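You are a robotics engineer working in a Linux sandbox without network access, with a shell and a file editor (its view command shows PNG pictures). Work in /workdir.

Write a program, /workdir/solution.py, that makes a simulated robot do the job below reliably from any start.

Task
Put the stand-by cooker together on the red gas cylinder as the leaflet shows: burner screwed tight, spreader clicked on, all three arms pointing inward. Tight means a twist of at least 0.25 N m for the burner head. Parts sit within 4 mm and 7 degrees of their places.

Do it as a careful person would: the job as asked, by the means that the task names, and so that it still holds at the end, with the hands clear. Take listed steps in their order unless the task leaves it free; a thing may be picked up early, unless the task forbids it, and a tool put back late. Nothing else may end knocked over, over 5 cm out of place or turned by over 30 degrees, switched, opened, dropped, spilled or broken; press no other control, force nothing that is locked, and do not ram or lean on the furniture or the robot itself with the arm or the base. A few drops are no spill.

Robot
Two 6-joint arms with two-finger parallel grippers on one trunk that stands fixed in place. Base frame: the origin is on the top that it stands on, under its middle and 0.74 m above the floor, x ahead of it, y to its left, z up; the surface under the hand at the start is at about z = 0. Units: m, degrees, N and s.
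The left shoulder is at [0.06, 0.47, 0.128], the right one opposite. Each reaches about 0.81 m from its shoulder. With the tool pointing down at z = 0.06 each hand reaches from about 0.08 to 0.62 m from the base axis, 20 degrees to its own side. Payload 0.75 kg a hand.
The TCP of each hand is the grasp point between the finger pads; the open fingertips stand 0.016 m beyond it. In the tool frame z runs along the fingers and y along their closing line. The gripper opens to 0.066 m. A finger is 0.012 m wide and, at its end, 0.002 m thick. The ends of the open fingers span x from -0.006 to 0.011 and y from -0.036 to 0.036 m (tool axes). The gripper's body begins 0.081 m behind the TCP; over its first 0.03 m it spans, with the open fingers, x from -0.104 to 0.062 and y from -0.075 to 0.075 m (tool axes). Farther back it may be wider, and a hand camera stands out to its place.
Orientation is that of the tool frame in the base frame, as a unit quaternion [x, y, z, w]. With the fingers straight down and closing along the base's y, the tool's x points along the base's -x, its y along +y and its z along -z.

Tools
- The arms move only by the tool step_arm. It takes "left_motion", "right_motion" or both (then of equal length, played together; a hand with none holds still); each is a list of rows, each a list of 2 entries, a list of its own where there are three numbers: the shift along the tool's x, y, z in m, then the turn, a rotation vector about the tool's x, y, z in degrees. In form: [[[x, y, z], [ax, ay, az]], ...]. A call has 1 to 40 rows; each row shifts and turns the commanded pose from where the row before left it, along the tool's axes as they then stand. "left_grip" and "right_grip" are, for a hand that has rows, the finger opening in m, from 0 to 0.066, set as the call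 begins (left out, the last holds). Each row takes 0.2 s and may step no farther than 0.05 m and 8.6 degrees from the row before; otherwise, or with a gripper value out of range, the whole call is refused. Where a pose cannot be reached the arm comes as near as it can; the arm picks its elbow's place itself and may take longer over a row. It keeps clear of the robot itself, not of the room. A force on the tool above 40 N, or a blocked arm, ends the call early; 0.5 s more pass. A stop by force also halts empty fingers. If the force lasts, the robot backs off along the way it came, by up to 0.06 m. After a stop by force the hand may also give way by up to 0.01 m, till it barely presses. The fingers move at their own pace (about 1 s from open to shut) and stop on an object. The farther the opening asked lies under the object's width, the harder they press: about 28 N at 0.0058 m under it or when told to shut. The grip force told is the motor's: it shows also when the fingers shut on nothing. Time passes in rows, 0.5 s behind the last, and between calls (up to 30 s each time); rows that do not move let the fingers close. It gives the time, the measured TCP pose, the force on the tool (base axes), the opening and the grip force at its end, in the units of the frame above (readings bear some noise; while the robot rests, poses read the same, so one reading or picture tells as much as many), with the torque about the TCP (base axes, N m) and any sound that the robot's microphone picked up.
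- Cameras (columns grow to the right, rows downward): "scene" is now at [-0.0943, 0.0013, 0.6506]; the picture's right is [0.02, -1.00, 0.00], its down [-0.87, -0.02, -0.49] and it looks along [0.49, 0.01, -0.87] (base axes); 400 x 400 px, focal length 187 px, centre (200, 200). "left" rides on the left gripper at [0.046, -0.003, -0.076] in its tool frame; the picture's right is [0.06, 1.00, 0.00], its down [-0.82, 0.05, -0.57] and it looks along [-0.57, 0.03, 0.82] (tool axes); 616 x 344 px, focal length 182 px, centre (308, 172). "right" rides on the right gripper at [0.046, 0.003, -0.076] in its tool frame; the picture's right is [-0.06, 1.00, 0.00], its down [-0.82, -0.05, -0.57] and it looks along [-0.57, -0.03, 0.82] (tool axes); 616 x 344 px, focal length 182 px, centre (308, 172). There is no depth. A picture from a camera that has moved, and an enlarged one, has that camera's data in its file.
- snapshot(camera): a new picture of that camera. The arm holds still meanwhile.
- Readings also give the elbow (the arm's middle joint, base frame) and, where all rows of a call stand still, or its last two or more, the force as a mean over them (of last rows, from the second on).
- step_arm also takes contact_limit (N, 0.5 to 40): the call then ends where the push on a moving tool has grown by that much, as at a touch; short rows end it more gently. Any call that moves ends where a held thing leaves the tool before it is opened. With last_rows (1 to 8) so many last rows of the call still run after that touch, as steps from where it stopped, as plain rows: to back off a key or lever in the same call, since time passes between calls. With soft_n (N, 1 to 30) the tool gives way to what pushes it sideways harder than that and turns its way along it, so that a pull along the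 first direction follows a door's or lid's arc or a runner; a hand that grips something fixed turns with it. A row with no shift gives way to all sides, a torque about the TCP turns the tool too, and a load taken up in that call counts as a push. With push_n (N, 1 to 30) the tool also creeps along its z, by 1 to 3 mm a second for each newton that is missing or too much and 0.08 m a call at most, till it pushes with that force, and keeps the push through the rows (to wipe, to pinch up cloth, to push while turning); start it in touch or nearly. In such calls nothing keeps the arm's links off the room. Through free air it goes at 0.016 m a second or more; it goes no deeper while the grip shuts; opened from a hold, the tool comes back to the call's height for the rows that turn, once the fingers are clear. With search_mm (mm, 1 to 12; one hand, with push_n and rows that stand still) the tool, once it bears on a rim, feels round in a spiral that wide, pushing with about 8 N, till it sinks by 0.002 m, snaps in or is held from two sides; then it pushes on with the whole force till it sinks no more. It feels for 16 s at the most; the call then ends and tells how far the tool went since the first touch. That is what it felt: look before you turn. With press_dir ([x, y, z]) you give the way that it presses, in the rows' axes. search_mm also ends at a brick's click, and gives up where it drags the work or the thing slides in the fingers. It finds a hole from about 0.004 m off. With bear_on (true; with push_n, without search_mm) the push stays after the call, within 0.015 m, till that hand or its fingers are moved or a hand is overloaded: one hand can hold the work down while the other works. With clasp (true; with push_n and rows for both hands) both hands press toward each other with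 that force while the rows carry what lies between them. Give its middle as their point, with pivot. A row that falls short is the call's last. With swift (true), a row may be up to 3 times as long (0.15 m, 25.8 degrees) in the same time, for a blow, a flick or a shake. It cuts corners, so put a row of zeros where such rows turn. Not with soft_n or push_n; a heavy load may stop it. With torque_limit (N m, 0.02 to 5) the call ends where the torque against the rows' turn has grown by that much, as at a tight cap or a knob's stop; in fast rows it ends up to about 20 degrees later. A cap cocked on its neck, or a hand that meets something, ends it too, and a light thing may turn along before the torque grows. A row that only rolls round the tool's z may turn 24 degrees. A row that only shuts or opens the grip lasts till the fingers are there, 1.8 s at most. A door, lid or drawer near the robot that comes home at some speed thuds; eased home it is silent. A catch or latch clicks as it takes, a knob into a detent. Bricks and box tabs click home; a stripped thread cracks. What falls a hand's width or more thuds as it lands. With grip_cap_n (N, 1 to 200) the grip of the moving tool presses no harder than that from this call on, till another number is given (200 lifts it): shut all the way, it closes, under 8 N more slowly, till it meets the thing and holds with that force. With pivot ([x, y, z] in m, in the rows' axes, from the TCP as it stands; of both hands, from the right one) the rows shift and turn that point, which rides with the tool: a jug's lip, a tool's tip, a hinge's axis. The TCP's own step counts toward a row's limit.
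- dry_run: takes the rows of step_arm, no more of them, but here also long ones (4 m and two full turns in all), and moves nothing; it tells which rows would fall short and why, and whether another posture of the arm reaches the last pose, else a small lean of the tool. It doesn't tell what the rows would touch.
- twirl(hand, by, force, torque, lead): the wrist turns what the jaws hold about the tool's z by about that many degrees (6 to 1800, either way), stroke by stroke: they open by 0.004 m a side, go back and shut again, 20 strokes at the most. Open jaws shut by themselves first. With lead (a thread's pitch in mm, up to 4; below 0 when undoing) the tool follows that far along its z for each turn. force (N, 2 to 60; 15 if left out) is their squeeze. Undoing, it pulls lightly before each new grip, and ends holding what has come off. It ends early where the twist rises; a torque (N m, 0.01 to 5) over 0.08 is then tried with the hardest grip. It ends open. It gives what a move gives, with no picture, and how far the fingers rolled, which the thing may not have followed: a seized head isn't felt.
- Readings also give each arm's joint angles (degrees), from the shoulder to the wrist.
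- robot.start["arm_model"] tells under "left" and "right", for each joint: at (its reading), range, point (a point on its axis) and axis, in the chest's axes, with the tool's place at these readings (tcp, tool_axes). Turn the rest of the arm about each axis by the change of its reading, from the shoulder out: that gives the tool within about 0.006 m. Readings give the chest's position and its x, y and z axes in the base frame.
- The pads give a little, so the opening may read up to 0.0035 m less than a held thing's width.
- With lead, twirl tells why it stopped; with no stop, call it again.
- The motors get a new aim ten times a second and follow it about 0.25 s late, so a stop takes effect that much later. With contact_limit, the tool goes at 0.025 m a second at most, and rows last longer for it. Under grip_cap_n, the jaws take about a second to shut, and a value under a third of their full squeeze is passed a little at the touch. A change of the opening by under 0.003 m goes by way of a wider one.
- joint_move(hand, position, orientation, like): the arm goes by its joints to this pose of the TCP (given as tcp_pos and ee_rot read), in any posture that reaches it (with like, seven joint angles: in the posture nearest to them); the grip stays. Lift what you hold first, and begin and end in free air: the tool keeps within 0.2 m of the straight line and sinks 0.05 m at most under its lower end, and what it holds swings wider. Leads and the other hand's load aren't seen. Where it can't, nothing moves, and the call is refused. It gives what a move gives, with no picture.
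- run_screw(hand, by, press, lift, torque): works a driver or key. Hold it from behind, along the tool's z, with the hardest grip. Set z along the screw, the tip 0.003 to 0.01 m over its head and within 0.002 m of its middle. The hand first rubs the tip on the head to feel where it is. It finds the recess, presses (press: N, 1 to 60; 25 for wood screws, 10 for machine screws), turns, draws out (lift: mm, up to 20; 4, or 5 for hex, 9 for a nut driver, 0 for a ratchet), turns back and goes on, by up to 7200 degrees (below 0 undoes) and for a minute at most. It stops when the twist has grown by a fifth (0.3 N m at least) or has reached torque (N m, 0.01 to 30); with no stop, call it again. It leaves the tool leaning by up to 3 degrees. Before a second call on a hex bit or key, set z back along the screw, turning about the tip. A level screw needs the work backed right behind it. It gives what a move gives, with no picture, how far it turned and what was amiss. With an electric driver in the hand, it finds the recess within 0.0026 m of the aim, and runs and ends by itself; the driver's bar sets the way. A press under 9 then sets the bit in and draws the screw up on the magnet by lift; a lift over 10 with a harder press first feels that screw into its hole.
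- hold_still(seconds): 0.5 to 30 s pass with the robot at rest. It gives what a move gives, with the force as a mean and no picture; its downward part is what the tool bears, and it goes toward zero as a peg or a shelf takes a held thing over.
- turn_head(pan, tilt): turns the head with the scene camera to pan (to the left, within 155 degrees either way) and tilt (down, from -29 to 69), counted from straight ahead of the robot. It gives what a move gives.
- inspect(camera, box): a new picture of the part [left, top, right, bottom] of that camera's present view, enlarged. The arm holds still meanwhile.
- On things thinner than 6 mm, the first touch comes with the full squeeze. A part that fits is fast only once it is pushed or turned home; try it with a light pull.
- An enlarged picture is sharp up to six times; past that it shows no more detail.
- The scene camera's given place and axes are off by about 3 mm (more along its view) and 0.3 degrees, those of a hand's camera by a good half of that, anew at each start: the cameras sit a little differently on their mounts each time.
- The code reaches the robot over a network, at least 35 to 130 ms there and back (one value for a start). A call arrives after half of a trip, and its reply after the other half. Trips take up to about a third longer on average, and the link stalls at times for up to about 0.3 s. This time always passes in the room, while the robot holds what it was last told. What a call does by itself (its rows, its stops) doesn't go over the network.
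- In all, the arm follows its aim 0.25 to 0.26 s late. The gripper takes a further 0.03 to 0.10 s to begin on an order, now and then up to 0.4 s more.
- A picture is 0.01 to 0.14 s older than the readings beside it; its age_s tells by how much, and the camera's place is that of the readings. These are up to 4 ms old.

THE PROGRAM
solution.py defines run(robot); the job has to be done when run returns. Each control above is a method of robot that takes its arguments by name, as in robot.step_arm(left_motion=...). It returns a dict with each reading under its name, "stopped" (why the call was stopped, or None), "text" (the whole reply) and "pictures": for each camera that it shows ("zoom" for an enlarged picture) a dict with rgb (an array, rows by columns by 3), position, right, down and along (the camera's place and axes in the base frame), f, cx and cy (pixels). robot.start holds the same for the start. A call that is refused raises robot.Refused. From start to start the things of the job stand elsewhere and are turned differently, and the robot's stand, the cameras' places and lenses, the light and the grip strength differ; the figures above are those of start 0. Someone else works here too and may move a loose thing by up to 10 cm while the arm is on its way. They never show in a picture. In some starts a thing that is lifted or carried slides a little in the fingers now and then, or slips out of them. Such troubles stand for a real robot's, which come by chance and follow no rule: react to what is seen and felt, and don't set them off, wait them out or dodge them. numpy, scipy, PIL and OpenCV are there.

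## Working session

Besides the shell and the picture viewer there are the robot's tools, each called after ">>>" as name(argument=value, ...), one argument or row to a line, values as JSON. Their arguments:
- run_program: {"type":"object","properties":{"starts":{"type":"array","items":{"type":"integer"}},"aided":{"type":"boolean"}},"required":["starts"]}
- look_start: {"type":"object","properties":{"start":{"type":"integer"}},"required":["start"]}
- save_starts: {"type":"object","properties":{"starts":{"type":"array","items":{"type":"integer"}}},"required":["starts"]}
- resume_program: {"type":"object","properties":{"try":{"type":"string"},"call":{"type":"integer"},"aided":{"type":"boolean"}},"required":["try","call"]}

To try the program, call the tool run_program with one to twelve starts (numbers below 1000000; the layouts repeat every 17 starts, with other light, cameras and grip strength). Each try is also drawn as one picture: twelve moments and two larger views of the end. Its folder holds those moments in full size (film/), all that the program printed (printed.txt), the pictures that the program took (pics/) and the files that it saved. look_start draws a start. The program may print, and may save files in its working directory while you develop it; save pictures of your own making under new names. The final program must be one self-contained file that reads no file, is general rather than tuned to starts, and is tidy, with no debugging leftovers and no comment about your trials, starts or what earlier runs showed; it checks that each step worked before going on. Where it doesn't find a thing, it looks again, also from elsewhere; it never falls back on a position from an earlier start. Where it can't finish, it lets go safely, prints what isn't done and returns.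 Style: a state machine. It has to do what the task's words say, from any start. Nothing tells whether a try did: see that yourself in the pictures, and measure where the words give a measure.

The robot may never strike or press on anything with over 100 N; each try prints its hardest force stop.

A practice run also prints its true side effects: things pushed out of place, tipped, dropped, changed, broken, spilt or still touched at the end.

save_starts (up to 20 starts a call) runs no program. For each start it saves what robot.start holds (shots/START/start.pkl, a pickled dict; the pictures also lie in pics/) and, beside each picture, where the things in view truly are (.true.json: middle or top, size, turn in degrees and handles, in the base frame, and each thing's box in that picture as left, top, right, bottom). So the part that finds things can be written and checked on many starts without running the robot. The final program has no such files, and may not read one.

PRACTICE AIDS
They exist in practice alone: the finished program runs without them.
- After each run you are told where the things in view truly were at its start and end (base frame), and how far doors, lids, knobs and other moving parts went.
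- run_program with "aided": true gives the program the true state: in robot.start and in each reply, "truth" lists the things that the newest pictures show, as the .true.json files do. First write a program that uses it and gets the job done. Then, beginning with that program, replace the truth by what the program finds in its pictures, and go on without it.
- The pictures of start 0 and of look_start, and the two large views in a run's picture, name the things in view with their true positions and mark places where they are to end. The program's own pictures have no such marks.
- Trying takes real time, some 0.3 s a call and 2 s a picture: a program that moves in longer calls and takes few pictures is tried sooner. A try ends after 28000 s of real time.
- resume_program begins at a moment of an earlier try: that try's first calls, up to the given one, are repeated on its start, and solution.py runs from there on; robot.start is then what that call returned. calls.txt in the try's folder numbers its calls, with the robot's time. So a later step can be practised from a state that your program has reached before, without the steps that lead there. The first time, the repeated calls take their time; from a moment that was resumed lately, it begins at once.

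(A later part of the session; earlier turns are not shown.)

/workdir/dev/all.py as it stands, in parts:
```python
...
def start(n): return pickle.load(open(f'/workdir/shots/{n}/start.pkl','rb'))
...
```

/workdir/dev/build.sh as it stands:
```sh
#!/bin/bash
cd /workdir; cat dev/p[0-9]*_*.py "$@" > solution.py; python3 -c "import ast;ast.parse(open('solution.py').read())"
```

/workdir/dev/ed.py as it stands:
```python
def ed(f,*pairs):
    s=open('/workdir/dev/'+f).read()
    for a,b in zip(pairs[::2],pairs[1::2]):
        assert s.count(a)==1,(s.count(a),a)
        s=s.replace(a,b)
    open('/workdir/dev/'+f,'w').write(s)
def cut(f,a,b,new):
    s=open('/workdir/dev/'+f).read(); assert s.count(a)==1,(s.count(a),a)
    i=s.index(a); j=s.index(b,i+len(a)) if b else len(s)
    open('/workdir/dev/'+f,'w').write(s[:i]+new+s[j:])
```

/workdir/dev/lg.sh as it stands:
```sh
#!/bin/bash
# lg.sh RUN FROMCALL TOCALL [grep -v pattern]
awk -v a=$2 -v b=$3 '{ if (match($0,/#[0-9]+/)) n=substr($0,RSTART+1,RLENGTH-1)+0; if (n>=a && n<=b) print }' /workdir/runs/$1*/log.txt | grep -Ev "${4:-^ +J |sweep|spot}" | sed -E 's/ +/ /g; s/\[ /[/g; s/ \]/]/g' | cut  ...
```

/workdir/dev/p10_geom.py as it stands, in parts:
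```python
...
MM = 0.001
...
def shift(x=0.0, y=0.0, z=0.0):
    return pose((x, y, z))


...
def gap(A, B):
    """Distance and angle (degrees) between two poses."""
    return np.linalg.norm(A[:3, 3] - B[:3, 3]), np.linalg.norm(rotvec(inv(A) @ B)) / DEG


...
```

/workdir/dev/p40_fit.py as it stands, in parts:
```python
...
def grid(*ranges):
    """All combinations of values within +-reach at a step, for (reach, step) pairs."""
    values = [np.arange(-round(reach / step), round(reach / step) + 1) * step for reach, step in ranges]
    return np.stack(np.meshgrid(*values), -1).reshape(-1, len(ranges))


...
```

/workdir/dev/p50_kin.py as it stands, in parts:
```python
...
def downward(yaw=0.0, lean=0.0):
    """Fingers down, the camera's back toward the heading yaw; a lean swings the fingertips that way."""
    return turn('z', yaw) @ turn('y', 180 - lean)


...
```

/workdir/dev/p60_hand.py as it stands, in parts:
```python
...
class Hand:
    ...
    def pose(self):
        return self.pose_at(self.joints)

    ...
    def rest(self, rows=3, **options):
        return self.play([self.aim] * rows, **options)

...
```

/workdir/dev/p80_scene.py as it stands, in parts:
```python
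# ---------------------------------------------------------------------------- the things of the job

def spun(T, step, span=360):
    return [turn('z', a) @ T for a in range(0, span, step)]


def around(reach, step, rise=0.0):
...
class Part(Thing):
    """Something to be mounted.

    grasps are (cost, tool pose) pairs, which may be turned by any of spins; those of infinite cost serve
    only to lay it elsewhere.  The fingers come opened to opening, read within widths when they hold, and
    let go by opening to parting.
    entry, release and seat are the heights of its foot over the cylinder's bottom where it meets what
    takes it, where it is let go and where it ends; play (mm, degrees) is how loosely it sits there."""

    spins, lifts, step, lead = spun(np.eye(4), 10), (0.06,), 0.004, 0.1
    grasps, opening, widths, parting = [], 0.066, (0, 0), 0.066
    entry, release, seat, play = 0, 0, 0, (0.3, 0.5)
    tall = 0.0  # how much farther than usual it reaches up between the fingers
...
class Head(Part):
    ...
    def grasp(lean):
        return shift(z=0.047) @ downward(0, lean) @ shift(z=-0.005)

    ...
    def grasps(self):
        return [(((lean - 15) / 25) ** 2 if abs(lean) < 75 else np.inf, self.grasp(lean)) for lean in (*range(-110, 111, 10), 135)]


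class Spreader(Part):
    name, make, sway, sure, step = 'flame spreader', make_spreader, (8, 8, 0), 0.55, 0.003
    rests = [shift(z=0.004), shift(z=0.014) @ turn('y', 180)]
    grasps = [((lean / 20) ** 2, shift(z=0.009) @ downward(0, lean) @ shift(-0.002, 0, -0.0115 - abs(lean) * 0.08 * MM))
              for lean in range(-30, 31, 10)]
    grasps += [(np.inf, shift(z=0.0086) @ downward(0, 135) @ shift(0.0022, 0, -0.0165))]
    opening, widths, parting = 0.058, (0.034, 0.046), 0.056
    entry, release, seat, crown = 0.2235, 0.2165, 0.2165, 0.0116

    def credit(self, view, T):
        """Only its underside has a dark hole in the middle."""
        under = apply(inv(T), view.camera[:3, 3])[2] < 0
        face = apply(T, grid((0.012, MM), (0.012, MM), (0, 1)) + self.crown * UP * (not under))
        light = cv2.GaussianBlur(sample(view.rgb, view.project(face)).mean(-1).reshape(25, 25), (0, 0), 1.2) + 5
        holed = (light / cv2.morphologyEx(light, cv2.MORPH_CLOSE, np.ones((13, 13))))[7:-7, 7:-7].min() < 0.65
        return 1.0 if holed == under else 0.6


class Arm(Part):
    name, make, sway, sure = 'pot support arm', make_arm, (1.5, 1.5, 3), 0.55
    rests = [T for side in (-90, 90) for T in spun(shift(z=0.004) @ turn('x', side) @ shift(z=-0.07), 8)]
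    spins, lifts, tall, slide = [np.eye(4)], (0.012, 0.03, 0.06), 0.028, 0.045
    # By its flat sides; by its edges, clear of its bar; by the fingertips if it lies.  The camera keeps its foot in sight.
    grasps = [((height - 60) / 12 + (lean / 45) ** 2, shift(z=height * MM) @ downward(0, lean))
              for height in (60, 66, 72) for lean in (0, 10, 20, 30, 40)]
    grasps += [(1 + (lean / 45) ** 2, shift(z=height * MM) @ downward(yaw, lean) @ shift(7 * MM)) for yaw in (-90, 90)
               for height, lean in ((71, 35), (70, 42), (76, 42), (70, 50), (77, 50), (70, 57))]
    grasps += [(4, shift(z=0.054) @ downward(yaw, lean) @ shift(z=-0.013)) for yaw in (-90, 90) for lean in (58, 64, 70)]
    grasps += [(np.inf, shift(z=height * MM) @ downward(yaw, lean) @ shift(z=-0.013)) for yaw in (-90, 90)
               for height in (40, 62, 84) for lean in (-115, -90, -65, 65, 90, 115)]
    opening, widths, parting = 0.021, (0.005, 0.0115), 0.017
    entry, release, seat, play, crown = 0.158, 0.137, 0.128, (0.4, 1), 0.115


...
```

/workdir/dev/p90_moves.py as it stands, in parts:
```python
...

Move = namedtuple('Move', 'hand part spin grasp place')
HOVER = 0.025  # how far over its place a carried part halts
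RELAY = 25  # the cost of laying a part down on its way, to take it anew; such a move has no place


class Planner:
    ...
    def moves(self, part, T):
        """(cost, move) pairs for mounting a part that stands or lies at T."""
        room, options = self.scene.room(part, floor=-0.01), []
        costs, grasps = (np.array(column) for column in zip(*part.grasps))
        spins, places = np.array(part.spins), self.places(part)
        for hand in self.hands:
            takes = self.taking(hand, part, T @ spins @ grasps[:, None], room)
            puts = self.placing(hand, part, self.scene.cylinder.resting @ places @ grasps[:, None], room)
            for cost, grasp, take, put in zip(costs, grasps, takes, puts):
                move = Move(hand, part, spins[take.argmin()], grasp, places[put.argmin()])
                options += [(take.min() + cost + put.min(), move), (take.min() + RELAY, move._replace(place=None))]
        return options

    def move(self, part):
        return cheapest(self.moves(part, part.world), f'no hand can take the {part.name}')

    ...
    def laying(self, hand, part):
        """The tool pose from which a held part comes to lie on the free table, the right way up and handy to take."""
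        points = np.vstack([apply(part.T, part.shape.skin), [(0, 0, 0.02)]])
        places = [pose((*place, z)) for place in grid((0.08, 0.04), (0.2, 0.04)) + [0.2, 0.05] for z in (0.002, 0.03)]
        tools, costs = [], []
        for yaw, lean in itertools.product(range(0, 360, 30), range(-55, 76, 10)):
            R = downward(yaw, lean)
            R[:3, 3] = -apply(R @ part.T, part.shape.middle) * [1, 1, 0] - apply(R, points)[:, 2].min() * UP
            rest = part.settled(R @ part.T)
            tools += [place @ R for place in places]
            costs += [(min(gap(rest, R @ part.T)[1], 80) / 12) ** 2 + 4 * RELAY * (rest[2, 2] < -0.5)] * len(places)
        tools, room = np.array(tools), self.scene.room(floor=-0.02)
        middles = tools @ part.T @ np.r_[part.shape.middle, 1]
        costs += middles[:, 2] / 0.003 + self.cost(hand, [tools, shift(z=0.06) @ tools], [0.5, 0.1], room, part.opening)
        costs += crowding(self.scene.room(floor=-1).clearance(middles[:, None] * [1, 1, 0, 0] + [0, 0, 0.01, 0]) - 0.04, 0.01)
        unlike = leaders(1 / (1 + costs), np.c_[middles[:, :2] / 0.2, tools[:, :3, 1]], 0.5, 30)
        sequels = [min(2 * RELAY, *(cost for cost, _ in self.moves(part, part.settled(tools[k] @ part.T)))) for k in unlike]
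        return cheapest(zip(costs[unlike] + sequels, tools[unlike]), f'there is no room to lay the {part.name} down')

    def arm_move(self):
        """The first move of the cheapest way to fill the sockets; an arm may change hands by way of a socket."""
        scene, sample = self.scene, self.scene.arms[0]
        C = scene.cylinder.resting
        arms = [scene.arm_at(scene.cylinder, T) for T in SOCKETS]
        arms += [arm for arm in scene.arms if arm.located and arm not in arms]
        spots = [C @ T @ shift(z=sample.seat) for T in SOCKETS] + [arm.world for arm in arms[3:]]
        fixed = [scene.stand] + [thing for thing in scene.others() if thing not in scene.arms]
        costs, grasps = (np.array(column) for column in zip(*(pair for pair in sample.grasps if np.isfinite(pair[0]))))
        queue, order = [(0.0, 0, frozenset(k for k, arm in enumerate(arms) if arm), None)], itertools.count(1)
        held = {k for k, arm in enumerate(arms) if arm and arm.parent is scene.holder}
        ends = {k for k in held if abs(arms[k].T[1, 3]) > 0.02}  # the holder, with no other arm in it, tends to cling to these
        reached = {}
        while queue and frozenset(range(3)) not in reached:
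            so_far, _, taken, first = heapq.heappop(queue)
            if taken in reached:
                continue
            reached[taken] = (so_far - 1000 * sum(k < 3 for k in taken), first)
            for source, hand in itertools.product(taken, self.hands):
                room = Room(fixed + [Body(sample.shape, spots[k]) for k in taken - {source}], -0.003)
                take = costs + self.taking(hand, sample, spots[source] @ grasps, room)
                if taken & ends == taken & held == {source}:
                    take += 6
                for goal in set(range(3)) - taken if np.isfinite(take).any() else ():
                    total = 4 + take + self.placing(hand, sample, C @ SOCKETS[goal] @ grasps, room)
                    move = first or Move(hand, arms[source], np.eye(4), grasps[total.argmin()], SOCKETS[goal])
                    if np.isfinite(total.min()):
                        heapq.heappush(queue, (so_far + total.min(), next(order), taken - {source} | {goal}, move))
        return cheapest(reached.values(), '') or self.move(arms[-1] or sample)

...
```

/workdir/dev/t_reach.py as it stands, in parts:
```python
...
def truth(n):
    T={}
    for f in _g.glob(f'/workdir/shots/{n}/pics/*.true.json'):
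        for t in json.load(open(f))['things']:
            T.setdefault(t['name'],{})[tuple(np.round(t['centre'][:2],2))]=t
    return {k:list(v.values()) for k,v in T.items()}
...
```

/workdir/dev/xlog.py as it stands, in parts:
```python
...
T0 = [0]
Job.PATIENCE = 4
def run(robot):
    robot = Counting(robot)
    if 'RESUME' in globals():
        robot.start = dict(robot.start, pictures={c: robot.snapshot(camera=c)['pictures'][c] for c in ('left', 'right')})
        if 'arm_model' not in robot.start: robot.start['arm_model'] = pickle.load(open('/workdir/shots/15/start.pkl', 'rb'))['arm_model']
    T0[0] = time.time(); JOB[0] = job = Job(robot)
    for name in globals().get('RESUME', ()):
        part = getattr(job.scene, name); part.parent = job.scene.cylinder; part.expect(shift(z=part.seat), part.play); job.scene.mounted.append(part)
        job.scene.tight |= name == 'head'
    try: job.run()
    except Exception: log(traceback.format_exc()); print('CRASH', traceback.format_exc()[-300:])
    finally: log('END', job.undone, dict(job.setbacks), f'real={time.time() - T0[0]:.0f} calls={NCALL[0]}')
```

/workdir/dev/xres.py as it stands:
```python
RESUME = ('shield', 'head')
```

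View /tmp/g.png

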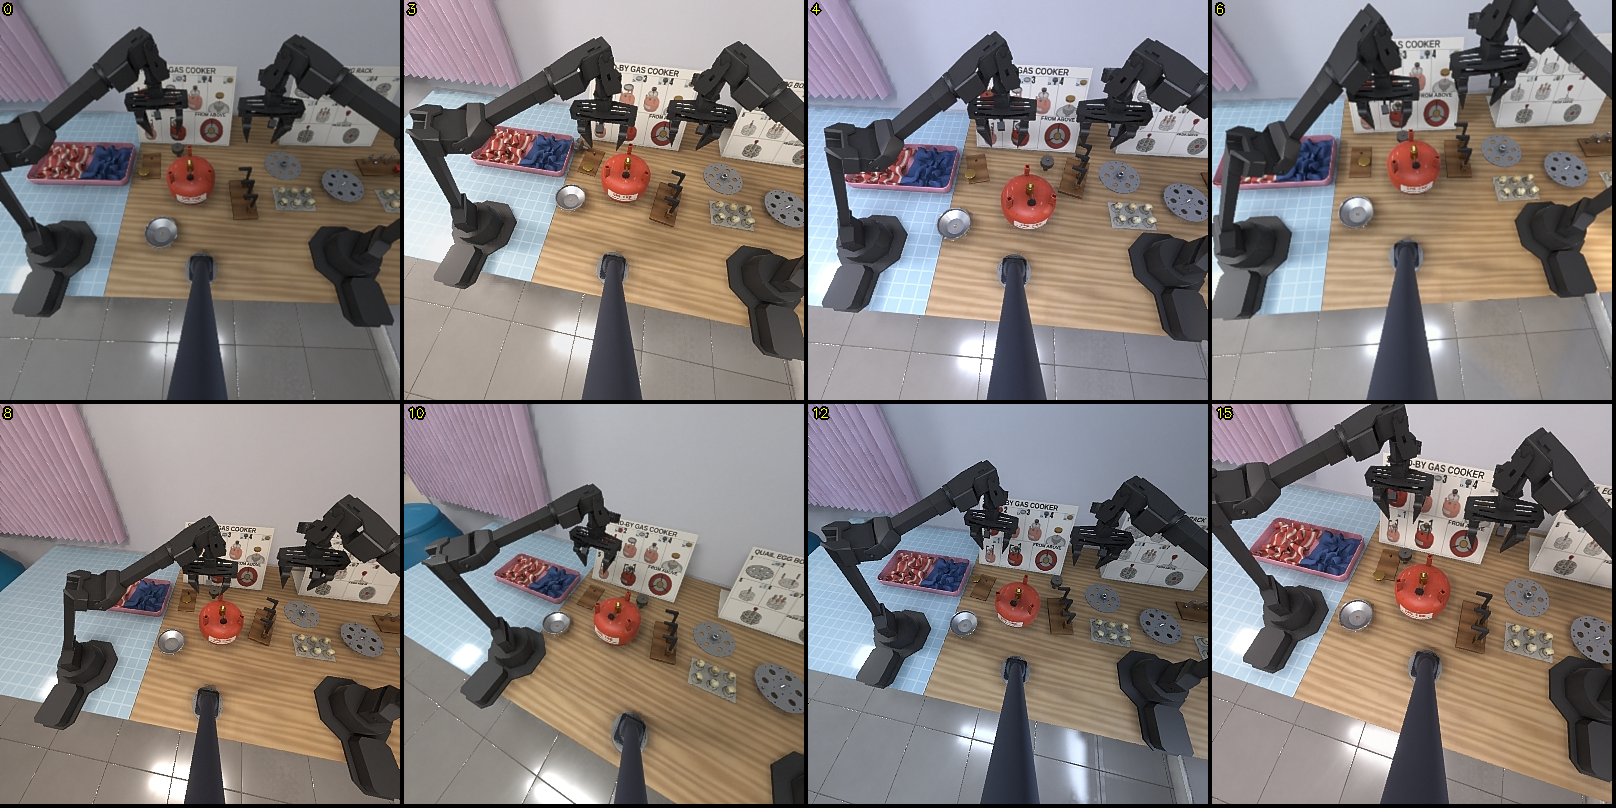

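```bash
cd /workdir/dev; python3 - <<'E'
from t_reach import truth
import numpy as np, collections
D=collections.defaultdict(list)
for n in range(17):
    for k,ts in truth(n).items():
        for t in ts:
            if 'foot_top_z' in t: D[k].append((n,*t['centre'][:2],t['foot_top_z'][1],*t['size'][:2]))
for k,v in D.items():
    a=np.array(v); print(f'{k:28s}',len(v),'x',a[:,1].min(),a[:,1].max(),'y',a[:,2].min(),a[:,2].max(),'top',a[:,3].max(),'size',a[:,4:].max(0))
for k in D:
    if 'egg hol' in k or 'burner board' in k: print(k,[(int(r[0]),r[1],r[2]) for r in D[k]][:20])
E
```

```text
small gas cylinder           17 x 0.224 0.351 y -0.039 0.174 top 0.178 size [0.177 0.177]
wind shield                  17 x 0.072 0.229 y 0.121 0.402 top 0.033 size [0.112 0.112]
pot support arm              51 x 0.122 0.452 y -0.227 -0.007 top 0.131 size [0.047 0.008]
burner head                  17 x 0.1 0.542 y -0.122 0.311 top 0.071 size [0.052 0.051]
flame spreader               17 x 0.248 0.473 y 0.128 0.359 top 0.025 size [0.044 0.043]
arm holder                   17 x 0.177 0.397 y -0.216 -0.02 top 0.052 size [0.09 0.17]
fresh quail egg              79 x 0.15 0.3 y -0.455 -0.205 top 0.04 size [0.034 0.027]
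burner board                 17 x 0.344 0.452 y 0.155 0.352 top 0.022 size [0.08 0.14]
pulp egg holder              16 x 0.175 0.275 y -0.405 -0.255 top 0.014 size [0.15 0.1 ]
upper egg tier               12 x 0.345 0.445 y -0.395 -0.295 top 0.02 size [0.156 0.154]
stand-by cooker leaflet      9 x 0.537 0.655 y -0.029 0.213 top 0.265 size [0.42  0.193]
egg rack base                1 x 0.34 0.34 y -0.41 -0.41 top 0.031 size [0.156 0.154]
burner board [(0, 0.427, 0.225), (1, 0.371, 0.301), (2, 0.397, 0.249), (3, 0.427, 0.161), (4, 0.396, 0.172), (5, 0.452, 0.246), (6, 0.369, 0.157), (7, 0.403, 0.288), (8, 0.441, 0.155), (9, 0.404, 0.226), (10, 0.43, 0.352), (11, 0.43, 0.252), (12, 0.348, 0.21), (13, 0.408, 0.323), (14, 0.381, 0.219), (15, 0.344, 0.231), (16, 0.436, 0.191)]
pulp egg holder [(0, 0.275, -0.355), (1, 0.225, -0.255), (2, 0.225, -0.305), (3, 0.275, -0.405), (4, 0.225, -0.405), (5, 0.275, -0.305), (6, 0.225, -0.405), (7, 0.225, -0.305), (8, 0.275, -0.405), (9, 0.275, -0.355), (11, 0.275, -0.305), (12, 0.225, -0.355), (13, 0.275, -0.255), (14, 0.225, -0.355), (15, 0.175, -0.305), (16, 0.275, -0.355)]
```

```bash
cd /workdir/dev; python3 - <<'E'
from ed import *
ed('p90_moves.py',
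"""        places = [pose((*place, z)) for place in grid((0.08, 0.04), (0.2, 0.04)) + [0.2, 0.05] for z in (0.002, 0.03)]
""","""        places = [shift(0.2 + x, 0.05 + y, 0.002) for x, y in grid((0.08, 0.04), (0.2, 0.04))]
        places += [shift(0.2 + x, 0.13 + y, 0.03) for x, y in grid((0.08, 0.04), (0.16, 0.04))]  # for a hand that lies nearly level
""",
"""            tools += [place @ R for place in places]
            costs += [(min(gap(rest, R @ part.T)[1], 80) / 12) ** 2 + 4 * RELAY * (rest[2, 2] < -0.5)] * len(places)
""","""            topple = gap(rest, R @ part.T)[1]
            tools += [place @ R for place in places]
            costs += [(topple / 12) ** 2 if topple < 65 and rest[2, 2] > -0.5 else 150.0] * len(places)
""")
E
python3 t_drop.py 1 16 spr | grep -v leaflet > /tmp/a.txt & python3 t_drop.py 2 10 arm | grep -v leaflet > /tmp/b.txt; wait; cat /tmp/a.txt /tmp/b.txt
```

```text
L8 p[ 0.42 -0.05] r0.13 k-1 r*L135>lay[0.27 0.16 0.05]L75off60up1.0 e66 r-93 p53 l*L20>0 OK 6s
L8 p[ 0.44 -0.06] r0.14 k-1 r*L135>lay[0.27 0.16 0.05]L75off60up1.0 e66 r-93 p53 l*L20>0 OK 7s
L14 p[ 0.39 -0.1 ] r0.16 k-1 FAIL no hand can take the flame spreader 0s
L7 p[0.16 0.04] r0.11 k-1 FAIL no hand can take the flame spreader 0s
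L14 p[ 0.17 -0.  ] r0.15 k-1 r*L135>lay[0.27 0.2  0.05]L75off60up1.0 e46 r-86 p53 l*L10>0 OK 6s
L12 p[0.13 0.07] r0.12 k-1 l*L135>lay[0.29 0.22 0.05]L75off60up1.0 e101 r51 p102 l*L10>0 OK 14s
L6 p[0.33 0.09] r0.14 k-1 l*L135>lay[0.11 0.1  0.05]L75off60up1.0 e131 r-90 p74 r*L10>0 OK 10s
L6 p[ 0.08 -0.02] r0.22 k-1 r*L135>lay[0.27 0.16 0.05]L75off60up1.0 e66 r-93 p53 l*L30>0 OK 5s
L12 p[0.23 0.16] r0.13 k-1 l*L135>lay[0.29 0.22 0.05]L75off60up1.0 e101 r51 p102 l*L10>0 OK 9s
L16 p[ 0.43 -0.01] r0.17 k-1 r*L135>lay[ 0.13 -0.04  0.05]L75off60up1.0 e130 r109 p65 l*L10>0 OK 6s
L4 p[ 0.08 -0.17] r0.20 k-1 r*L135>lay[0.27 0.2  0.05]L75off60up1.0 e46 r-86 p53 l*L20>0 OK 6s
L1 p[0.24 0.18] r0.12 k-1 l*L135>lay[0.15 0.13 0.05]L75off60up1.0 e119 r-67 p86 l*L0>0 OK 7s
L7 p[0.25 0.28] r0.20 k-1 l*L135>lay[0.29 0.26 0.05]L75off60up1.0 e104 r46 p103 l*L10>0 OK 8s
L10 p[0.15 0.16] r0.17 k-1 l*L135>lay[0.15 0.13 0.05]L75off60up1.0 e119 r-67 p86 l*L0>0 OK 8s
L16 p[0.39 0.18] r0.20 k-1 l*L135>lay[0.19 0.16 0.05]L75off60up1.0 e107 r-53 p98 l*L10>0 OK 5s
L12 p[0.32 0.22] r0.20 k-1 l*L135>lay[0.29 0.22 0.05]L75off60up1.0 e101 r51 p102 l*L10>0 OK 7s
L14 p[ 0.3 -0.1] r0.13 k0 rL10>2 rL42>1 FAIL no hand can take the pot support arm 2s
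L14 p[ 0.22 -0.11] r0.17 k0 rL50>0 rL10>2 r*L64>1 OK 2s
L2 p[0.15 0.16] r0.18 k2 l*L70>1 OK 0s
L15 p[ 0.36 -0.06] r0.18 k2 r*L90>lay[ 0.14 -0.06  0.02]L5off6up0.0 e105 r1 p51 r*L70>2 OK 5s
L8 p[0.16 0.08] r0.17 k2 l*L70>1 OK 0s
L10 p[0.23 0.32] r0.17 k1 lL0>1 l*L58>2 OK 2s
L0 p[ 0.48 -0.08] r0.20 k0 rL50>0 rL10>2 r*L90>lay[ 0.1  -0.17  0.02]L5off5up0.0 e131 r1 p42 r*L58>1 OK 10s
L6 p[0.14 0.01] r0.16 k2 l*L70>0 OK 0s
L10 p[0.49 0.1 ] r0.19 k1 lL0>1 l*L65>lay[0.14 0.24 0.02]L25off0up0.0 e136 r-26 p57 l*L58>0 OK 9s
L9 p[ 0.44 -0.  ] r0.13 k2 FAIL no hand can take the pot support arm 0s
```

```bash
cd /workdir/dev; python3 - <<'E'
from ed import *
ed('p80_scene.py',
"""# ---------------------------------------------------------------------------- the things of the job

""","""# ---------------------------------------------------------------------------- the things of the job

RELAY = 25  # the cost of laying a part down on its way, to take it anew


""",
"""any of spins; those of infinite cost serve
    only to lay it elsewhere.""","""any of spins; those that cost RELAY or
    more serve only to lay it elsewhere.""",
"""        return [(((lean - 15) / 25) ** 2 if abs(lean) < 75 else np.inf, self.grasp(lean)) for lean in (*range(-110, 111, 10), 135)]
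""","""        grasps = [(((lean - 15) / 25) ** 2 if abs(lean) < 75 else RELAY, self.grasp(lean)) for lean in range(-110, 111, 10)]
        return grasps + [(RELAY, self.grasp(135)), (2 * RELAY, self.grasp(165))]
""",
"""    grasps += [(np.inf, shift(z=0.0086) @ downward(0, 135) @ shift(0.0022, 0, -0.0165))]
""","""    # Upside down: by a corner of the fingertips, to be turned over; from above, to be moved to where that can be done.
    grasps += [(cost, shift(z=0.0086) @ downward(0, lean) @ shift(x * MM, 0, -0.0165))
               for cost, lean, x in ((RELAY, 135, 2.2), (3 * RELAY, 180, -2.8))]
""",
"""    grasps += [(np.inf, shift(z=height * MM)""","""    grasps += [(RELAY, shift(z=height * MM)""")
ed('p90_moves.py',
"""Move = namedtuple('Move', 'hand part spin grasp place')
""","""Move = namedtuple('Move', 'hand part spin grasp place')  # with no place, the part is to be laid down
""",
"""RELAY = 25  # the cost of laying a part down on its way, to take it anew; such a move has no place
""","",
"""                options += [(take.min() + cost + put.min(), move), (take.min() + RELAY, move._replace(place=None))]
""","""                options.append((take.min() + max(cost, RELAY), move._replace(place=None)))
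                if cost < RELAY:
                    options.append((take.min() + cost + put.min(), move))
""",
"if np.isfinite(pair[0])","if pair[0] < RELAY",
"min(2 * RELAY, *(cost","min(4 * RELAY, *(cost")
E
python3 t_drop.py 1 6 spr | grep -v leaflet > /tmp/a.txt & python3 t_drop.py 2 12 inv | grep -v leaflet | tail -4 > /tmp/b.txt; wait; cat /tmp/a.txt /tmp/b.txt; cd ..; sed -n '246,251p' runs/032_start238/calls.txt | cut -c1-200; sed -n '105,110p' runs/032_start224/calls.txt | cut -c1-200; dev/build.sh dev/xlog.py dev/xres.py
```

```text
L8 p[ 0.42 -0.05] r0.13 k-1 r*L135>lay[0.27 0.16 0.05]L75off60up1.0 e66 r-93 p53 l*L20>0 OK 10s
L8 p[ 0.44 -0.06] r0.14 k-1 r*L135>lay[0.27 0.16 0.05]L75off60up1.0 e66 r-93 p53 l*L20>0 OK 9s
L14 p[ 0.39 -0.1 ] r0.16 k-1 r*L180>lay[ 0.12 -0.15  0.02]L5off5up-1.0 e124 r-7 p48 r*L135>lay[0.27 0.2  0.05]L75off60up1.0 e46 r-86 p53 l*L10>0 OK 13s
L7 p[0.16 0.04] r0.11 k-1 FAIL no hand can take the flame spreader 0s
L14 p[ 0.17 -0.  ] r0.15 k-1 r*L135>lay[0.27 0.2  0.05]L75off60up1.0 e46 r-86 p53 l*L10>0 OK 10s
L12 p[0.13 0.07] r0.12 k-1 l*L135>lay[0.29 0.22 0.05]L75off60up1.0 e101 r51 p102 l*L10>0 OK 19s
L8 p[0.36 0.18] r0.21 k-2 l*L135>lay[0.17 0.21 0.03]L35off22up0.2 e139 r-47 p51 l*L50>0 OK 16s
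L8 p[0.16 0.08] r0.17 k-2 r*L135>lay[0.17 0.14 0.03]L35off22up0.2 e74 r-24 p36 l*L50>0 OK 16s
L10 p[0.16 0.04] r0.20 k-2 r*L135>lay[0.11 0.14 0.03]L35off22up0.2 e70 r33 p45 l*L50>0 OK 14s
L7 p[0.13 0.06] r0.13 k-2 l*L165>lay[0.25 0.3  0.06]L55off32up0.2 e125 r-38 p85 l*L50>0 OK 20s
246 468.2 s step_arm
247 468.2 s inspect
248 471.7 s step_arm
249 472.7 s step_arm
250 475.5 s step_arm
251 476.3 s joint_move
105 205.0 s inspect
106 206.9 s step_arm
107 210.0 s step_arm
108 211.2 s step_arm
109 213.9 s step_arm
110 214.7 s joint_move
```

```bash
cd /workdir/dev; python3 - <<'E'
from ed import *
ed('xlog.py',"for name in globals().get('RESUME', ()):","for name in globals().get('RESUME', lambda t: ())(robot.start['t']):","Job.PATIENCE = 4","Job.PATIENCE = 6")
E
echo "RESUME = lambda t: ('shield', 'head')[:1 + (t > 400)]" > xres.py; cd ..; dev/build.sh dev/xlog.py dev/xres.py
```

```text
(no output)
```

>>> resume_program(
  try="032_start238",
  call=250,
  aided=true,
)

```text
start 238: the program ran to its end; ended at 1098 s after 374 calls; force stops 0; side effects: none; picture: runs/033_start238/film.png
truly, at the start (base frame, m): small gas cylinder middle [0.315, 0.045, 0.089], turned -86.0 degrees; wind shield middle [0.12, 0.14, 0.017], turned 137.0 degrees; pot support arm middle [0.213, -0.154, 0.073], turned -86.0 degrees; pot support arm middle [0.268, -0.151, 0.073], turned -86.0 degrees; pot support arm middle [0.323, -0.147, 0.073], turned -86.0 degrees; burner head middle [0.489, 0.112, 0.032], turned -152.0 degrees; flame spreader middle [0.387, 0.247, 0.014], turned 72.0 degrees; arm holder middle [0.268, -0.155, 0.026], turned -86.0 degrees; fresh quail egg middle [0.3, -0.305, 0.023], turned 139.0 degrees; burner board middle [0.427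, 0.225, 0.011], turned -84.0 degrees; fresh quail egg middle [0.25, -0.305, 0.023], turned 127.0 degrees; fresh quail egg middle [0.3, -0.355, 0.023], turned -177.0 degrees; fresh quail egg middle [0.25, -0.355, 0.023], turned 49.0 degrees; pulp egg holder middle [0.275, -0.355, 0.007], turned -90.0 degrees; upper egg tier middle [0.445, -0.345, 0.01], turned -90.0 degrees; fresh quail egg middle [0.3, -0.405, 0.023], turned -147.0 degrees
truly, at the end (base frame, m): small gas cylinder middle [0.314, 0.047, 0.089], turned -93.0 degrees; wind shield middle [0.315, 0.047, 0.175], turned 36.0 degrees; pot support arm middle [0.368, 0.045, 0.185], turned -3.0 degrees; pot support arm middle [0.288, 0.095, 0.185], turned 116.0 degrees; pot support arm middle [0.284, 0.002, 0.185], turned -123.0 degrees; burner head middle [0.314, 0.047, 0.192], turned 75.0 degrees; flame spreader middle [0.314, 0.047, 0.223], turned 125.0 degrees; fresh quail egg middle [0.25, -0.405, 0.023], turned 5.0 degrees; fresh quail egg middle [0.25, -0.355, 0.023], turned 49.0 degrees; fresh quail egg middle [0.3, -0.405, 0.023], turned -147.0 degrees; fresh quail egg middle [0.3, -0.355, 0.023], turned -177.0 degrees; fresh quail egg middle [0.25, -0.305, 0.023], turned 127.0 degrees; pulp egg holder middle [0.275, -0.355, 0.007], turned -90.0 degrees; fresh quail egg middle [0.3, -0.305, 0.023], turned 139.0 degrees; egg rack base middle [0.34, -0.56, 0.016], turned -90.0 degrees; napkin middle [0.421, 0.408, 0.017], its own corners [[0.494, 0.497, 0.005], [0.331, 0.506, 0.005], [0.327, 0.311, 0.005], [0.52, 0.311, 0.031]], 43% lying open
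pick: the fingers are held up beside the flame spreader
pick: the flame spreader is not where it was
lay: the flame spreader has to be taken anew
The cooker is put together.
```

>>> resume_program(
  try="032_start224",
  call=109,
  aided=true,
)

```text
start 224: the program ran to its end; ended at 989 s after 263 calls; force stops 0; side effects: none; picture: runs/034_start224/film.png
truly, at the start (base frame, m): small gas cylinder middle [0.327, 0.007, 0.089], turned -90.0 degrees; wind shield middle [0.226, 0.198, 0.017], turned 177.0 degrees; pot support arm middle [0.224, -0.15, 0.073], turned -101.0 degrees; pot support arm middle [0.278, -0.16, 0.073], turned -101.0 degrees; pot support arm middle [0.332, -0.171, 0.073], turned -101.0 degrees; burner head middle [0.49, 0.219, 0.024], turned -25.0 degrees; flame spreader middle [0.388, 0.166, 0.014], turned -98.0 degrees; arm holder middle [0.277, -0.165, 0.026], turned -101.0 degrees; burner board middle [0.428, 0.16, 0.011], turned -98.0 degrees; fresh quail egg middle [0.3, -0.355, 0.023], turned 139.0 degrees; fresh quail egg middle [0.25, -0.355, 0.023], turned 127.0 degrees; fresh quail egg middle [0.3, -0.405, 0.023], turned -177.0 degrees; fresh quail egg middle [0.25, -0.405, 0.023], turned 49.0 degrees; pulp egg holder middle [0.275, -0.405, 0.007], turned -90.0 degrees; napkin middle [0.421, 0.357, 0.017], its own corners [[0.494, 0.447, 0.005], [0.331, 0.455, 0.005], [0.328, 0.26, 0.005], [0.521, 0.261, 0.032]], 43% lying open; fresh quail egg middle [0.3, -0.455, 0.023], turned -147.0 degrees
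truly, at the end (base frame, m): small gas cylinder middle [0.327, 0.007, 0.089], turned -90.0 degrees; wind shield middle [0.328, 0.007, 0.175], turned 104.0 degrees; pot support arm middle [0.224, -0.15, 0.073], turned -101.0 degrees; pot support arm middle [0.278, -0.16, 0.073], turned -101.0 degrees; pot support arm middle [0.332, -0.171, 0.073], turned -101.0 degrees; burner head middle [0.106, 0.233, 0.026], turned -92.0 degrees; flame spreader middle [0.388, 0.165, 0.014], turned -100.0 degrees; fresh quail egg middle [0.25, -0.455, 0.023], turned 5.0 degrees; fresh quail egg middle [0.25, -0.405, 0.023], turned 49.0 degrees; fresh quail egg middle [0.3, -0.455, 0.023], turned -147.0 degrees; fresh quail egg middle [0.3, -0.405, 0.023], turned -177.0 degrees; fresh quail egg middle [0.25, -0.355, 0.023], turned 127.0 degrees; fresh quail egg middle [0.3, -0.355, 0.023], turned 139.0 degrees; pulp egg holder middle [0.275, -0.405, 0.007], turned -90.0 degrees; egg rack base middle [0.34, -0.61, 0.016], turned -90.0 degrees; washing tray middle [0.423, 0.464, 0.02], turned -89.0 degrees
survey: the cylinder is not where it was
lay: the burner head has to be taken anew
lift: the left hand was stopped: stopped in row 11 (left hand): the held thing left the tool; the commanded pose is now the measured one
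lay: the burner head has to be taken anew
choose: the burner head was not found
choose: the burner head was not found
choose: the burner head was not found
Not done: burner head on the stud, burner head screwed tight, flame spreader clicked on, arm 1 in its socket, arm 2 in its socket, arm 3 in its socket
```

```bash
cd /workdir; W=200 dev/lg.sh 033_start238 25 95 '^ +J ' | head -120
```

```text
 #25 r step20 t=540 p=[197.9 -455.1 329.4] F=[2.5 0.9 3.6] tw=-0.06 r=5.1 w=66.2 
 #26 l step25 {'left_grip': 0.066} t=545 p=[388.1 122.7 238.2] F=[-3.3 2. 0.4] tw=0.05 r=-98.6 w=65.5 
 #28 l step11 {'left_grip': 0.066} t=548 p=[312.2 156.9 234.4] F=[6.1 -3.3 1.9] tw=0.01 r=-72.1 w=65.5 
 #30 l step9 {'left_grip': 0.066} t=551 p=[259.1 142.2 236.3] F=[4.9 -4.3 2.6] tw=0.03 r=-3.2 w=65.5 
 #32 l step14 {'left_grip': 0.066} t=554 p=[233.3 48.2 260.3] F=[-0.3 4.9 -2.6] tw=0.01 r=78.8 w=65.5 
 orient 0.65 [-3.8 -0.9 -5.4 -1. -0.4 -5.3] v005
 orient 0.64 [0.5 -0.4 -1.4 0. -0.4 -0.5] v006
 orient 0.67 [0.8 -0.2 -0. 0.5 0. 0.2] v007
 orient 0.67 [0.6 -1.1 -0.9 -0.6 0.5 -0.2] v008
 calibrated left 1.3 [-0.1 0. -0.6 1. -0.4 5.9 0.7 0.1 -1.9 -2.4 3.1 0.] mount [-3.2 -1.1 3.6 0.1 -0.1 -0.2]
== choose #33 t=554 real=109
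== pick #33 t=554 real=109 left flame spreader grasp[-10.1 0. -4.6 0. 45. 0.] placeFalse
 #34 l step19 {'left_grip': 0.058} t=577 p=[361.8 218.6 52.4] F=[-1.1 0.8 2.] tw=0.05 r=8.8 w=57.5 
 sweep 3x2205 0.5s [(0.64, [325.0, 234.0, 13.0]), (0.62, [328.0, 233.0, 14.0]), (0.59, [324.0, 235.0, -4.0])]
 sight flame spreader [325.3 233.9 12.9 -0. -175.3 -3.] moved [4.1 -0.7 -1.1] v009
 #36 l step5 t=580 p=[371.2 215. 47.4] F=[-9.3 6.9 0.7] tw=-0.01 r=9.1 w=57.5 
 #37 l step9 t=582 p=[352. 225.4 29.5] F=[9.6 -7.3 -3.] tw=0.04 r=8.6 w=57.5 
 refine ['flam [-0. 0.1 -0.2 -0.1 -0. -0.]'] sp74 v010
 #39 l step8 t=584 p=[341.6 229.4 24.5] F=[8.8 -4.4 5.1] tw=0.08 r=8.3 w=57.5 
 refine ['flam [-0.9 0.3 -0.6 -0.1 -0.1 0.]'] sp76 v011
 #41 l step6 t=586 p=[341.1 229.8 25.2] F=[-2.7 3.4 14.2] tw=0.13 r=8.9 w=57.5 
 #42 l step6 t=588 p=[340.8 229.1 25.3] F=[-5.8 4.8 19.6] tw=0.31 r=10.5 w=57.5 
 #43 l step6 t=590 p=[340.7 227.6 24.9] F=[-5.5 3.8 20.1] tw=0.35 r=12.3 w=57.5 
 refine ['flam [0.2 -0.2 0.5 -0.2 -0.1 -0.]'] sp73 v012
 #45 l step6 t=592 p=[340.3 226.1 25.4] F=[-2. 2.4 21.5] tw=0.39 r=14.2 w=57.5 
 #46 l step6 t=594 p=[340.3 225.3 25.2] F=[4.2 -4.1 22.7] tw=0.43 r=16.1 w=57.5 
 #47 l step6 t=595 p=[339.3 225.1 25.7] F=[5.9 -6.6 22.8] tw=0.24 r=17.8 w=57.5 
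 refine ['flam [-0.1 -0.1 -0.2 -0.2 -0.3 -0.]'] sp71 v013
!! pick Setback('the fingers are held up beside the flame spreader')
== recover #48 t=595 real=134
 #49 l step1 {'left_grip': 0.066} t=597 p=[338.8 226.2 26.4] F=[-0.9 0.1 24.3] tw=0.43 r=18.0 w=65.4 
 #50 l step11 t=599 p=[388.1 194.1 40.] F=[-9.9 7.9 1.6] tw=-0.04 r=19.5 w=65.4 
== survey #50 t=599 real=136
 #51 l step19 t=604 p=[198.8 456.6 331.3] F=[3.1 -1.5 4.9] tw=0.05 r=4.5 w=65.4 
 sweep 11x81 0.5s [(0.61, [606.0, 93.0, -0.0]), (0.61, [606.0, 93.0, 0.0]), (0.6, [605.0, 101.0, 0.0])]
 spot leaflet True [606.1 92.6 -0. 0.2 0.6 -1.9]
 sweep 24x289 2.8s [(0.68, [318.0, 49.0, -8.0]), (0.6, [318.0, 49.0, -7.0]), (0.59, [318.0, 49.0, -7.0])]
 spot cylinder True [318.1 49.3 -7.6 0.2 0.3 -2.7]
 sweep 9x121 0.9s [(0.81, [422.0, 509.0, -0.0]), (0.63, [422.0, 500.0, -0.0]), (0.58, [422.0, 491.0, -0.0])]
 spot tray True [421.8 509.2 -0. 0.7 0.3 0.5]
 sweep 45x289 3.2s [(0.77, [268.0, -170.0, 0.0]), (0.77, [268.0, -170.0, -0.0]), (0.5, [264.0, -169.0, -0.0])]
 spot arm holder True [268.4 -170.3 0. 0.4 -0.4 94.]
 sweep 2x729 1.3s [(0.85, [321.0, 235.0, 14.0]), (0.84, [321.0, 235.0, 14.0]), (0.78, [318.0, 234.0, 4.0])]
 spot flame spreader True [321.2 234.8 14. -0. 179.7 3.4]
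== calibrate #60 t=604 real=154
== choose #60 t=604 real=154
== pick #60 t=604 real=154 left flame spreader grasp[-10.1 0. -4.6 0. 45. 0.] placeFalse
 #61 l step16 {'left_grip': 0.058} t=618 p=[367.3 243.6 48.5] F=[-7.8 4.1 1.3] tw=0.03 r=26.9 w=57.5 
 sweep 3x2205 1.5s [(0.47, [325.0, 234.0, 13.0]), (0.47, [324.0, 235.0, -3.0]), (0.46, [325.0, 234.0, 13.0])]
 sight flame spreader [325.4 234.4 13. 0.1 -176. 1.2] moved [4.2 -0.4 -1.] v014
 #63 l step5 t=621 p=[372.4 242.2 47.8] F=[-7.8 4. 1.2] tw=0.03 r=24.8 w=57.5 
 #64 l step9 t=623 p=[349.6 240.8 26.] F=[9.8 -4. -2.2] tw=0.02 r=23.5 w=57.5 
 refine ['flam [0.2 0.2 -0.8 -0. -0. 0.]'] sp70 v015
 #66 l step7 t=625 p=[339.5 239.5 19.2] F=[8.6 -2.1 1.3] tw=-0.01 r=22.7 w=57.8 
 refine ['flam [4.4 -1.5 1.1 -0.2 0.3 -0.]'] sp26 v016
!! pick Lost('the flame spreader is not where it was')
== recover #67 t=625 real=164
 #68 l step1 {'left_grip': 0.066} t=626 p=[339.1 238.9 19.] F=[9. -1.4 0.3] tw=0.02 r=22.9 w=65.7 
 #69 l step11 t=629 p=[382.1 248.2 57.5] F=[-8.4 2.7 0.3] tw=-0.03 r=24.8 w=65.7 
== survey #69 t=629 real=169
 #70 l step16 t=633 p=[199.8 458.3 332.6] F=[2.3 -1.7 3.6] tw=-0.01 r=4.7 w=65.7 
 sweep 11x81 0.5s [(0.61, [606.0, 93.0, 0.0]), (0.61, [606.0, 93.0, 0.0]), (0.6, [605.0, 101.0, 0.0])]
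 spot leaflet True [606.3 92.7 0. 0.1 0.4 -2.]
 sweep 24x289 2.5s [(0.68, [318.0, 49.0, -7.0]), (0.6, [318.0, 49.0, -7.0]), (0.59, [318.0, 49.0, -7.0])]
 spot cylinder True [318. 49.3 -7.4 0.2 0.3 -2.7]
 sweep 9x121 1.5s [(0.81, [422.0, 511.0, -0.0]), (0.69, [423.0, 511.0, 0.0]), (0.62, [422.0, 502.0, -0.0])]
 spot tray True [422. 511.2 -0. 0.7 0.3 0.5]
 sweep 45x289 2.2s [(0.78, [268.0, -170.0, 0.0]), (0.78, [268.0, -170.0, -0.0]), (0.5, [264.0, -169.0, -0.0])]
 spot arm holder True [268.4 -170.2 0. 0.4 -0.4 94.]
 sweep 1x325 2.1s [(0.12, [315.0, 45.0, 214.0]), (0.12, [312.0, 45.0, 216.0]), (0.11, [312.0, 50.0, 214.0])]
 fathom 0.08 [-0.6 -0.1 215.9 -0. 0.1 0.] v017
 recall flame spreader False
 sweep 2x46042 2.1s [(0.91, [310.0, 231.0, 14.0]), (0.9, [310.0, 231.0, 14.0]), (0.86, [306.0, 230.0, 4.0])]
 sweep 2x729 2.1s [(0.79, [310.0, 231.0, 14.0]), (0.77, [308.0, 231.0, 14.0]), (0.76, [307.0, 230.0, 4.0])]
 spot flame spreader True [310.1 231.1 14. -0. 178.3 2.1]
== calibrate #80 t=633 real=193
== choose #80 t=633 real=193
== pick #80 t=633 real=194 left flame spreader grasp[-10.1 0. -4.6 0. 45. 0.] placeFalse
 #81 l step25 {'left_grip': 0.058} t=652 p=[300.9 273.7 55.4] F=[1.4 1.1 2.7] tw=-0.04 r=50.6 w=57.5 
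 sweep 3x2205 0.7s [(0.81, [313.0, 232.0, 15.0]), (0.81, [314.0, 231.0, -2.0]), (0.79, [312.0, 235.0, 18.0])]
 sight flame spreader [312.9 232.2 14.9 0.1 177.6 -2.3] moved [2.8 1. 0.9] v018
 #83 l step5 t=654 p=[302.7 276.9 53.3] F=[0.8 -0.5 3.3] tw=-0.03 r=43.5 w=57.5 
 #84 l step9 t=657 p=[308.3 256.9 34.7] F=[-4.3 3.2 1.8] tw=-0.06 r=36.7 w=57.5 
 refine ['flam [0.3 -0. 0.1 0.3 0.1 -0.]'] sp69 v019
 #86 l step8 t=659 p=[312.1 240.4 22.3] F=[-3.3 2. 5.7] tw=-0.11 r=31.5 w=57.5 
 refine ['flam [0.1 0.5 -0.8 0.2 0.1 -0.]'] sp69 v020
 #88 l step4 t=660 p=[310. 241.2 22.1] F=[1.5 -1.7 3.9] tw=-0.07 r=31.7 w=57.5 
 #89 l step4 t=662 p=[310.7 241.6 21.6] F=[-1.6 2.5 6.9] tw=-0.17 r=31.5 w=57.5 
 #90 l step4 t=663 p=[310.9 241.7 21.3] F=[-2.9 1.6 8.4] tw=-0.19 r=31.0 w=57.5 
 refine ['flam [-0.2 0. -0.1 0.2 0. -0.]'] sp67 v021
 #92 l step1 {'left_grip': 0} t=665 p=[311.3 240.8 22.2] F=[-1.2 -0.3 8.2] tw=-0.14 r=31.1 w=41.1 
== lift #92 t=665 real=209
 #93 l step12 t=668 p=[308.6 240.7 78.8] F=[-0.5 -0.8 -5.9] tw=0.04 r=53.6 w=41.1 
 sweep 25x357 0.5s [(0.89, [308.0, 242.0, 76.0]), (0.87, [308.0, 245.0, 74.0]), (0.86, [308.0, 242.0, 77.0])]
 gauge 0.87 [-3.1 -0. -0. 0. 0.4 0.] -> [-2.7 0.3 0.4 -0.3 1. -0.1] v022
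== carry #94 t=668 real=213
== lay #94 t=668 real=213
 #95 l step36 t=684 p=[106.2 161.8 107.5] F=[1.3 7.1 0.9] tw=0.02 r=140.5 w=41.1 
```

```bash
cd /workdir; W=200 dev/lg.sh 034_start224 0 200 '^ +J |orient|sweep|step|join|spot [lcta]|spot fl' | head -120
```

```text
== survey #2 t=214 real=0
 spot burner head False [0. 0. 0. 0. 0. 0.]
 spot burner head False [0. 0. 0. 0. 0. 0.]
 spot burner head False [0. 0. 0. 0. 0. 0.]
!! survey Lost('the cylinder is not where it was')
== recover #42 t=222 real=211
== survey #42 t=222 real=211
 spot burner head False [0. 0. 0. 0. 0. 0.]
 spot burner head False [0. 0. 0. 0. 0. 0.]
 spot burner head True [539.8 207.5 61.9 -163. 44.9 20.2]
== calibrate #76 t=222 real=408
 calibrated right 2.3 [-0.9 -0.3 0.4 1.8 -0.9 -1.4 0.7 -0.2 -2.2 -2.2 3.5 -0.6] mount [0.6 -0.9 -1.4 -0.1 0. 0.2]
 calibrated left 1.4 [-1. -0.3 -0.1 3.8 -1. -1.4 0.1 -0.4 -2.7 -0.1 8.5 0.9] mount [-0.5 0.2 -1.8 0.1 -0.1 -0.2]
== choose #93 t=481 real=492
== pick #93 t=481 real=492 left burner head grasp[-3.5 0. 43.5 0. 45. 0.] placeFalse
 sight burner head [540.9 202.5 66.6 -163.9 45.1 18.4] moved [1. -5. 4.7] v009
 refine ['burn [0.1 0.3 -0.4 0.1 -0.4 -0.]'] he80 v010
 refine ['burn [0.1 0.1 -0.2 -0.2 0.1 -0.]'] he85 v011
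== lift #101 t=516 real=525
 gauge 0.83 [-0.8 -0. -0. 0. -0.1 -0.] -> [-0.6 0.2 0.1 -0. -0.2 0.] v012
== carry #103 t=518 real=529
== lay #103 t=518 real=529
!! lay Laid('the burner head has to be taken anew')
== survey #107 t=546 real=565
 JUMP burner head stay 0.16 to 0.31
 fathom 0.31 [1.1 -1.4 165.3 1.4 -0.2 -0.] v013
 recall burner head False
 spot burner head True [216.6 168.7 18.2 72.9 38.2 -104.9]
== calibrate #120 t=551 real=595
== choose #120 t=551 real=595
== pick #120 t=551 real=596 left burner head grasp[-2.5 0. 51.3 0. 150. 0.] place[0. 0. 0. 0. 0. -80.]
 sight burner head [223.6 168.6 9. 69.5 34.5 -108.] moved [7. -0.1 -9.1] v014
 refine ['burn [0. -0.5 -0.3 -0. 0.1 -0.]'] he65 v015
 refine ['burn [-0.2 0. 0.3 -0.1 0.1 -0.]'] he66 v016
== lift #128 t=585 real=611
!! lift Setback('the left hand was stopped: stopped in row 11 (left hand): the held thing left the tool; the commanded pose is now the measured one')
== recover #129 t=588 real=614
== survey #131 t=592 real=616
 JUMP burner head stay 0.14 to 0.25
 fathom 0.25 [-0.7 -1.3 167.1 1.4 -0. 0.] v017
 recall burner head False
 spot burner head True [164.8 92.4 64.4 -173.7 -46.4 2.]
== calibrate #144 t=598 real=648
== choose #144 t=598 real=648
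== pick #144 t=598 real=648 left burner head grasp[-1.3 0. 42.2 0. 15. 0.] placeFalse
 sight burner head [168.2 96.1 65.1 -173.5 -46.3 -0.2] moved [3.5 3.8 0.6] v018
 refine ['burn [-0.1 -0.4 -0.3 -0.2 -0.2 0.]'] he89 v019
 refine ['burn [0.4 0.4 -0.2 0.3 -0.3 0.]'] he81 v020
== lift #152 t=632 real=666
 gauge 0.92 [0.9 -0. 0.3 0. -0.5 -0.] -> [0.9 0.2 0.1 0.2 -0.6 0.1] v021
== carry #154 t=636 real=671
== lay #154 t=636 real=671
!! lay Laid('the burner head has to be taken anew')
== survey #158 t=664 real=712
 JUMP burner head stay 0.14 to 0.24
 fathom 0.24 [2. -1.3 164.4 1.2 -0.1 -0.] v022
 recall burner head False
 spot burner head False [328.1 7.7 164.4 1.3 -0. 0.2]
== calibrate #171 t=669 real=751
== choose #171 t=669 real=751
== search #171 t=669 real=751
 spot burner head False [328.1 7.7 164.4 1.3 -0. 0.2]
 spot burner head False [328.1 7.7 164.4 1.3 -0. 0.2]
 spot burner head False [328.1 7.7 164.4 1.3 -0. 0.2]
 spot burner head False [328.1 7.7 164.4 1.3 -0. 0.2]
 spot burner head False [328.1 7.7 164.4 1.3 -0. 0.2]
 spot burner head False [328.1 7.7 164.4 1.3 -0. 0.2]
 spot burner head False [328.1 7.7 164.4 1.3 -0. 0.2]
!! search Setback('the burner head was not found')
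!! choose Setback('the burner head was not found')
== recover #190 t=761 real=841
== survey #192 t=773 real=844
 JUMP burner head stay 0.13 to 0.25
 fathom 0.25 [1.1 -1.3 165.3 1.2 -0. 0.] v023
 recall burner head False
 spot burner head False [327.2 7.7 165.3 1.3 0.1 0.2]
```

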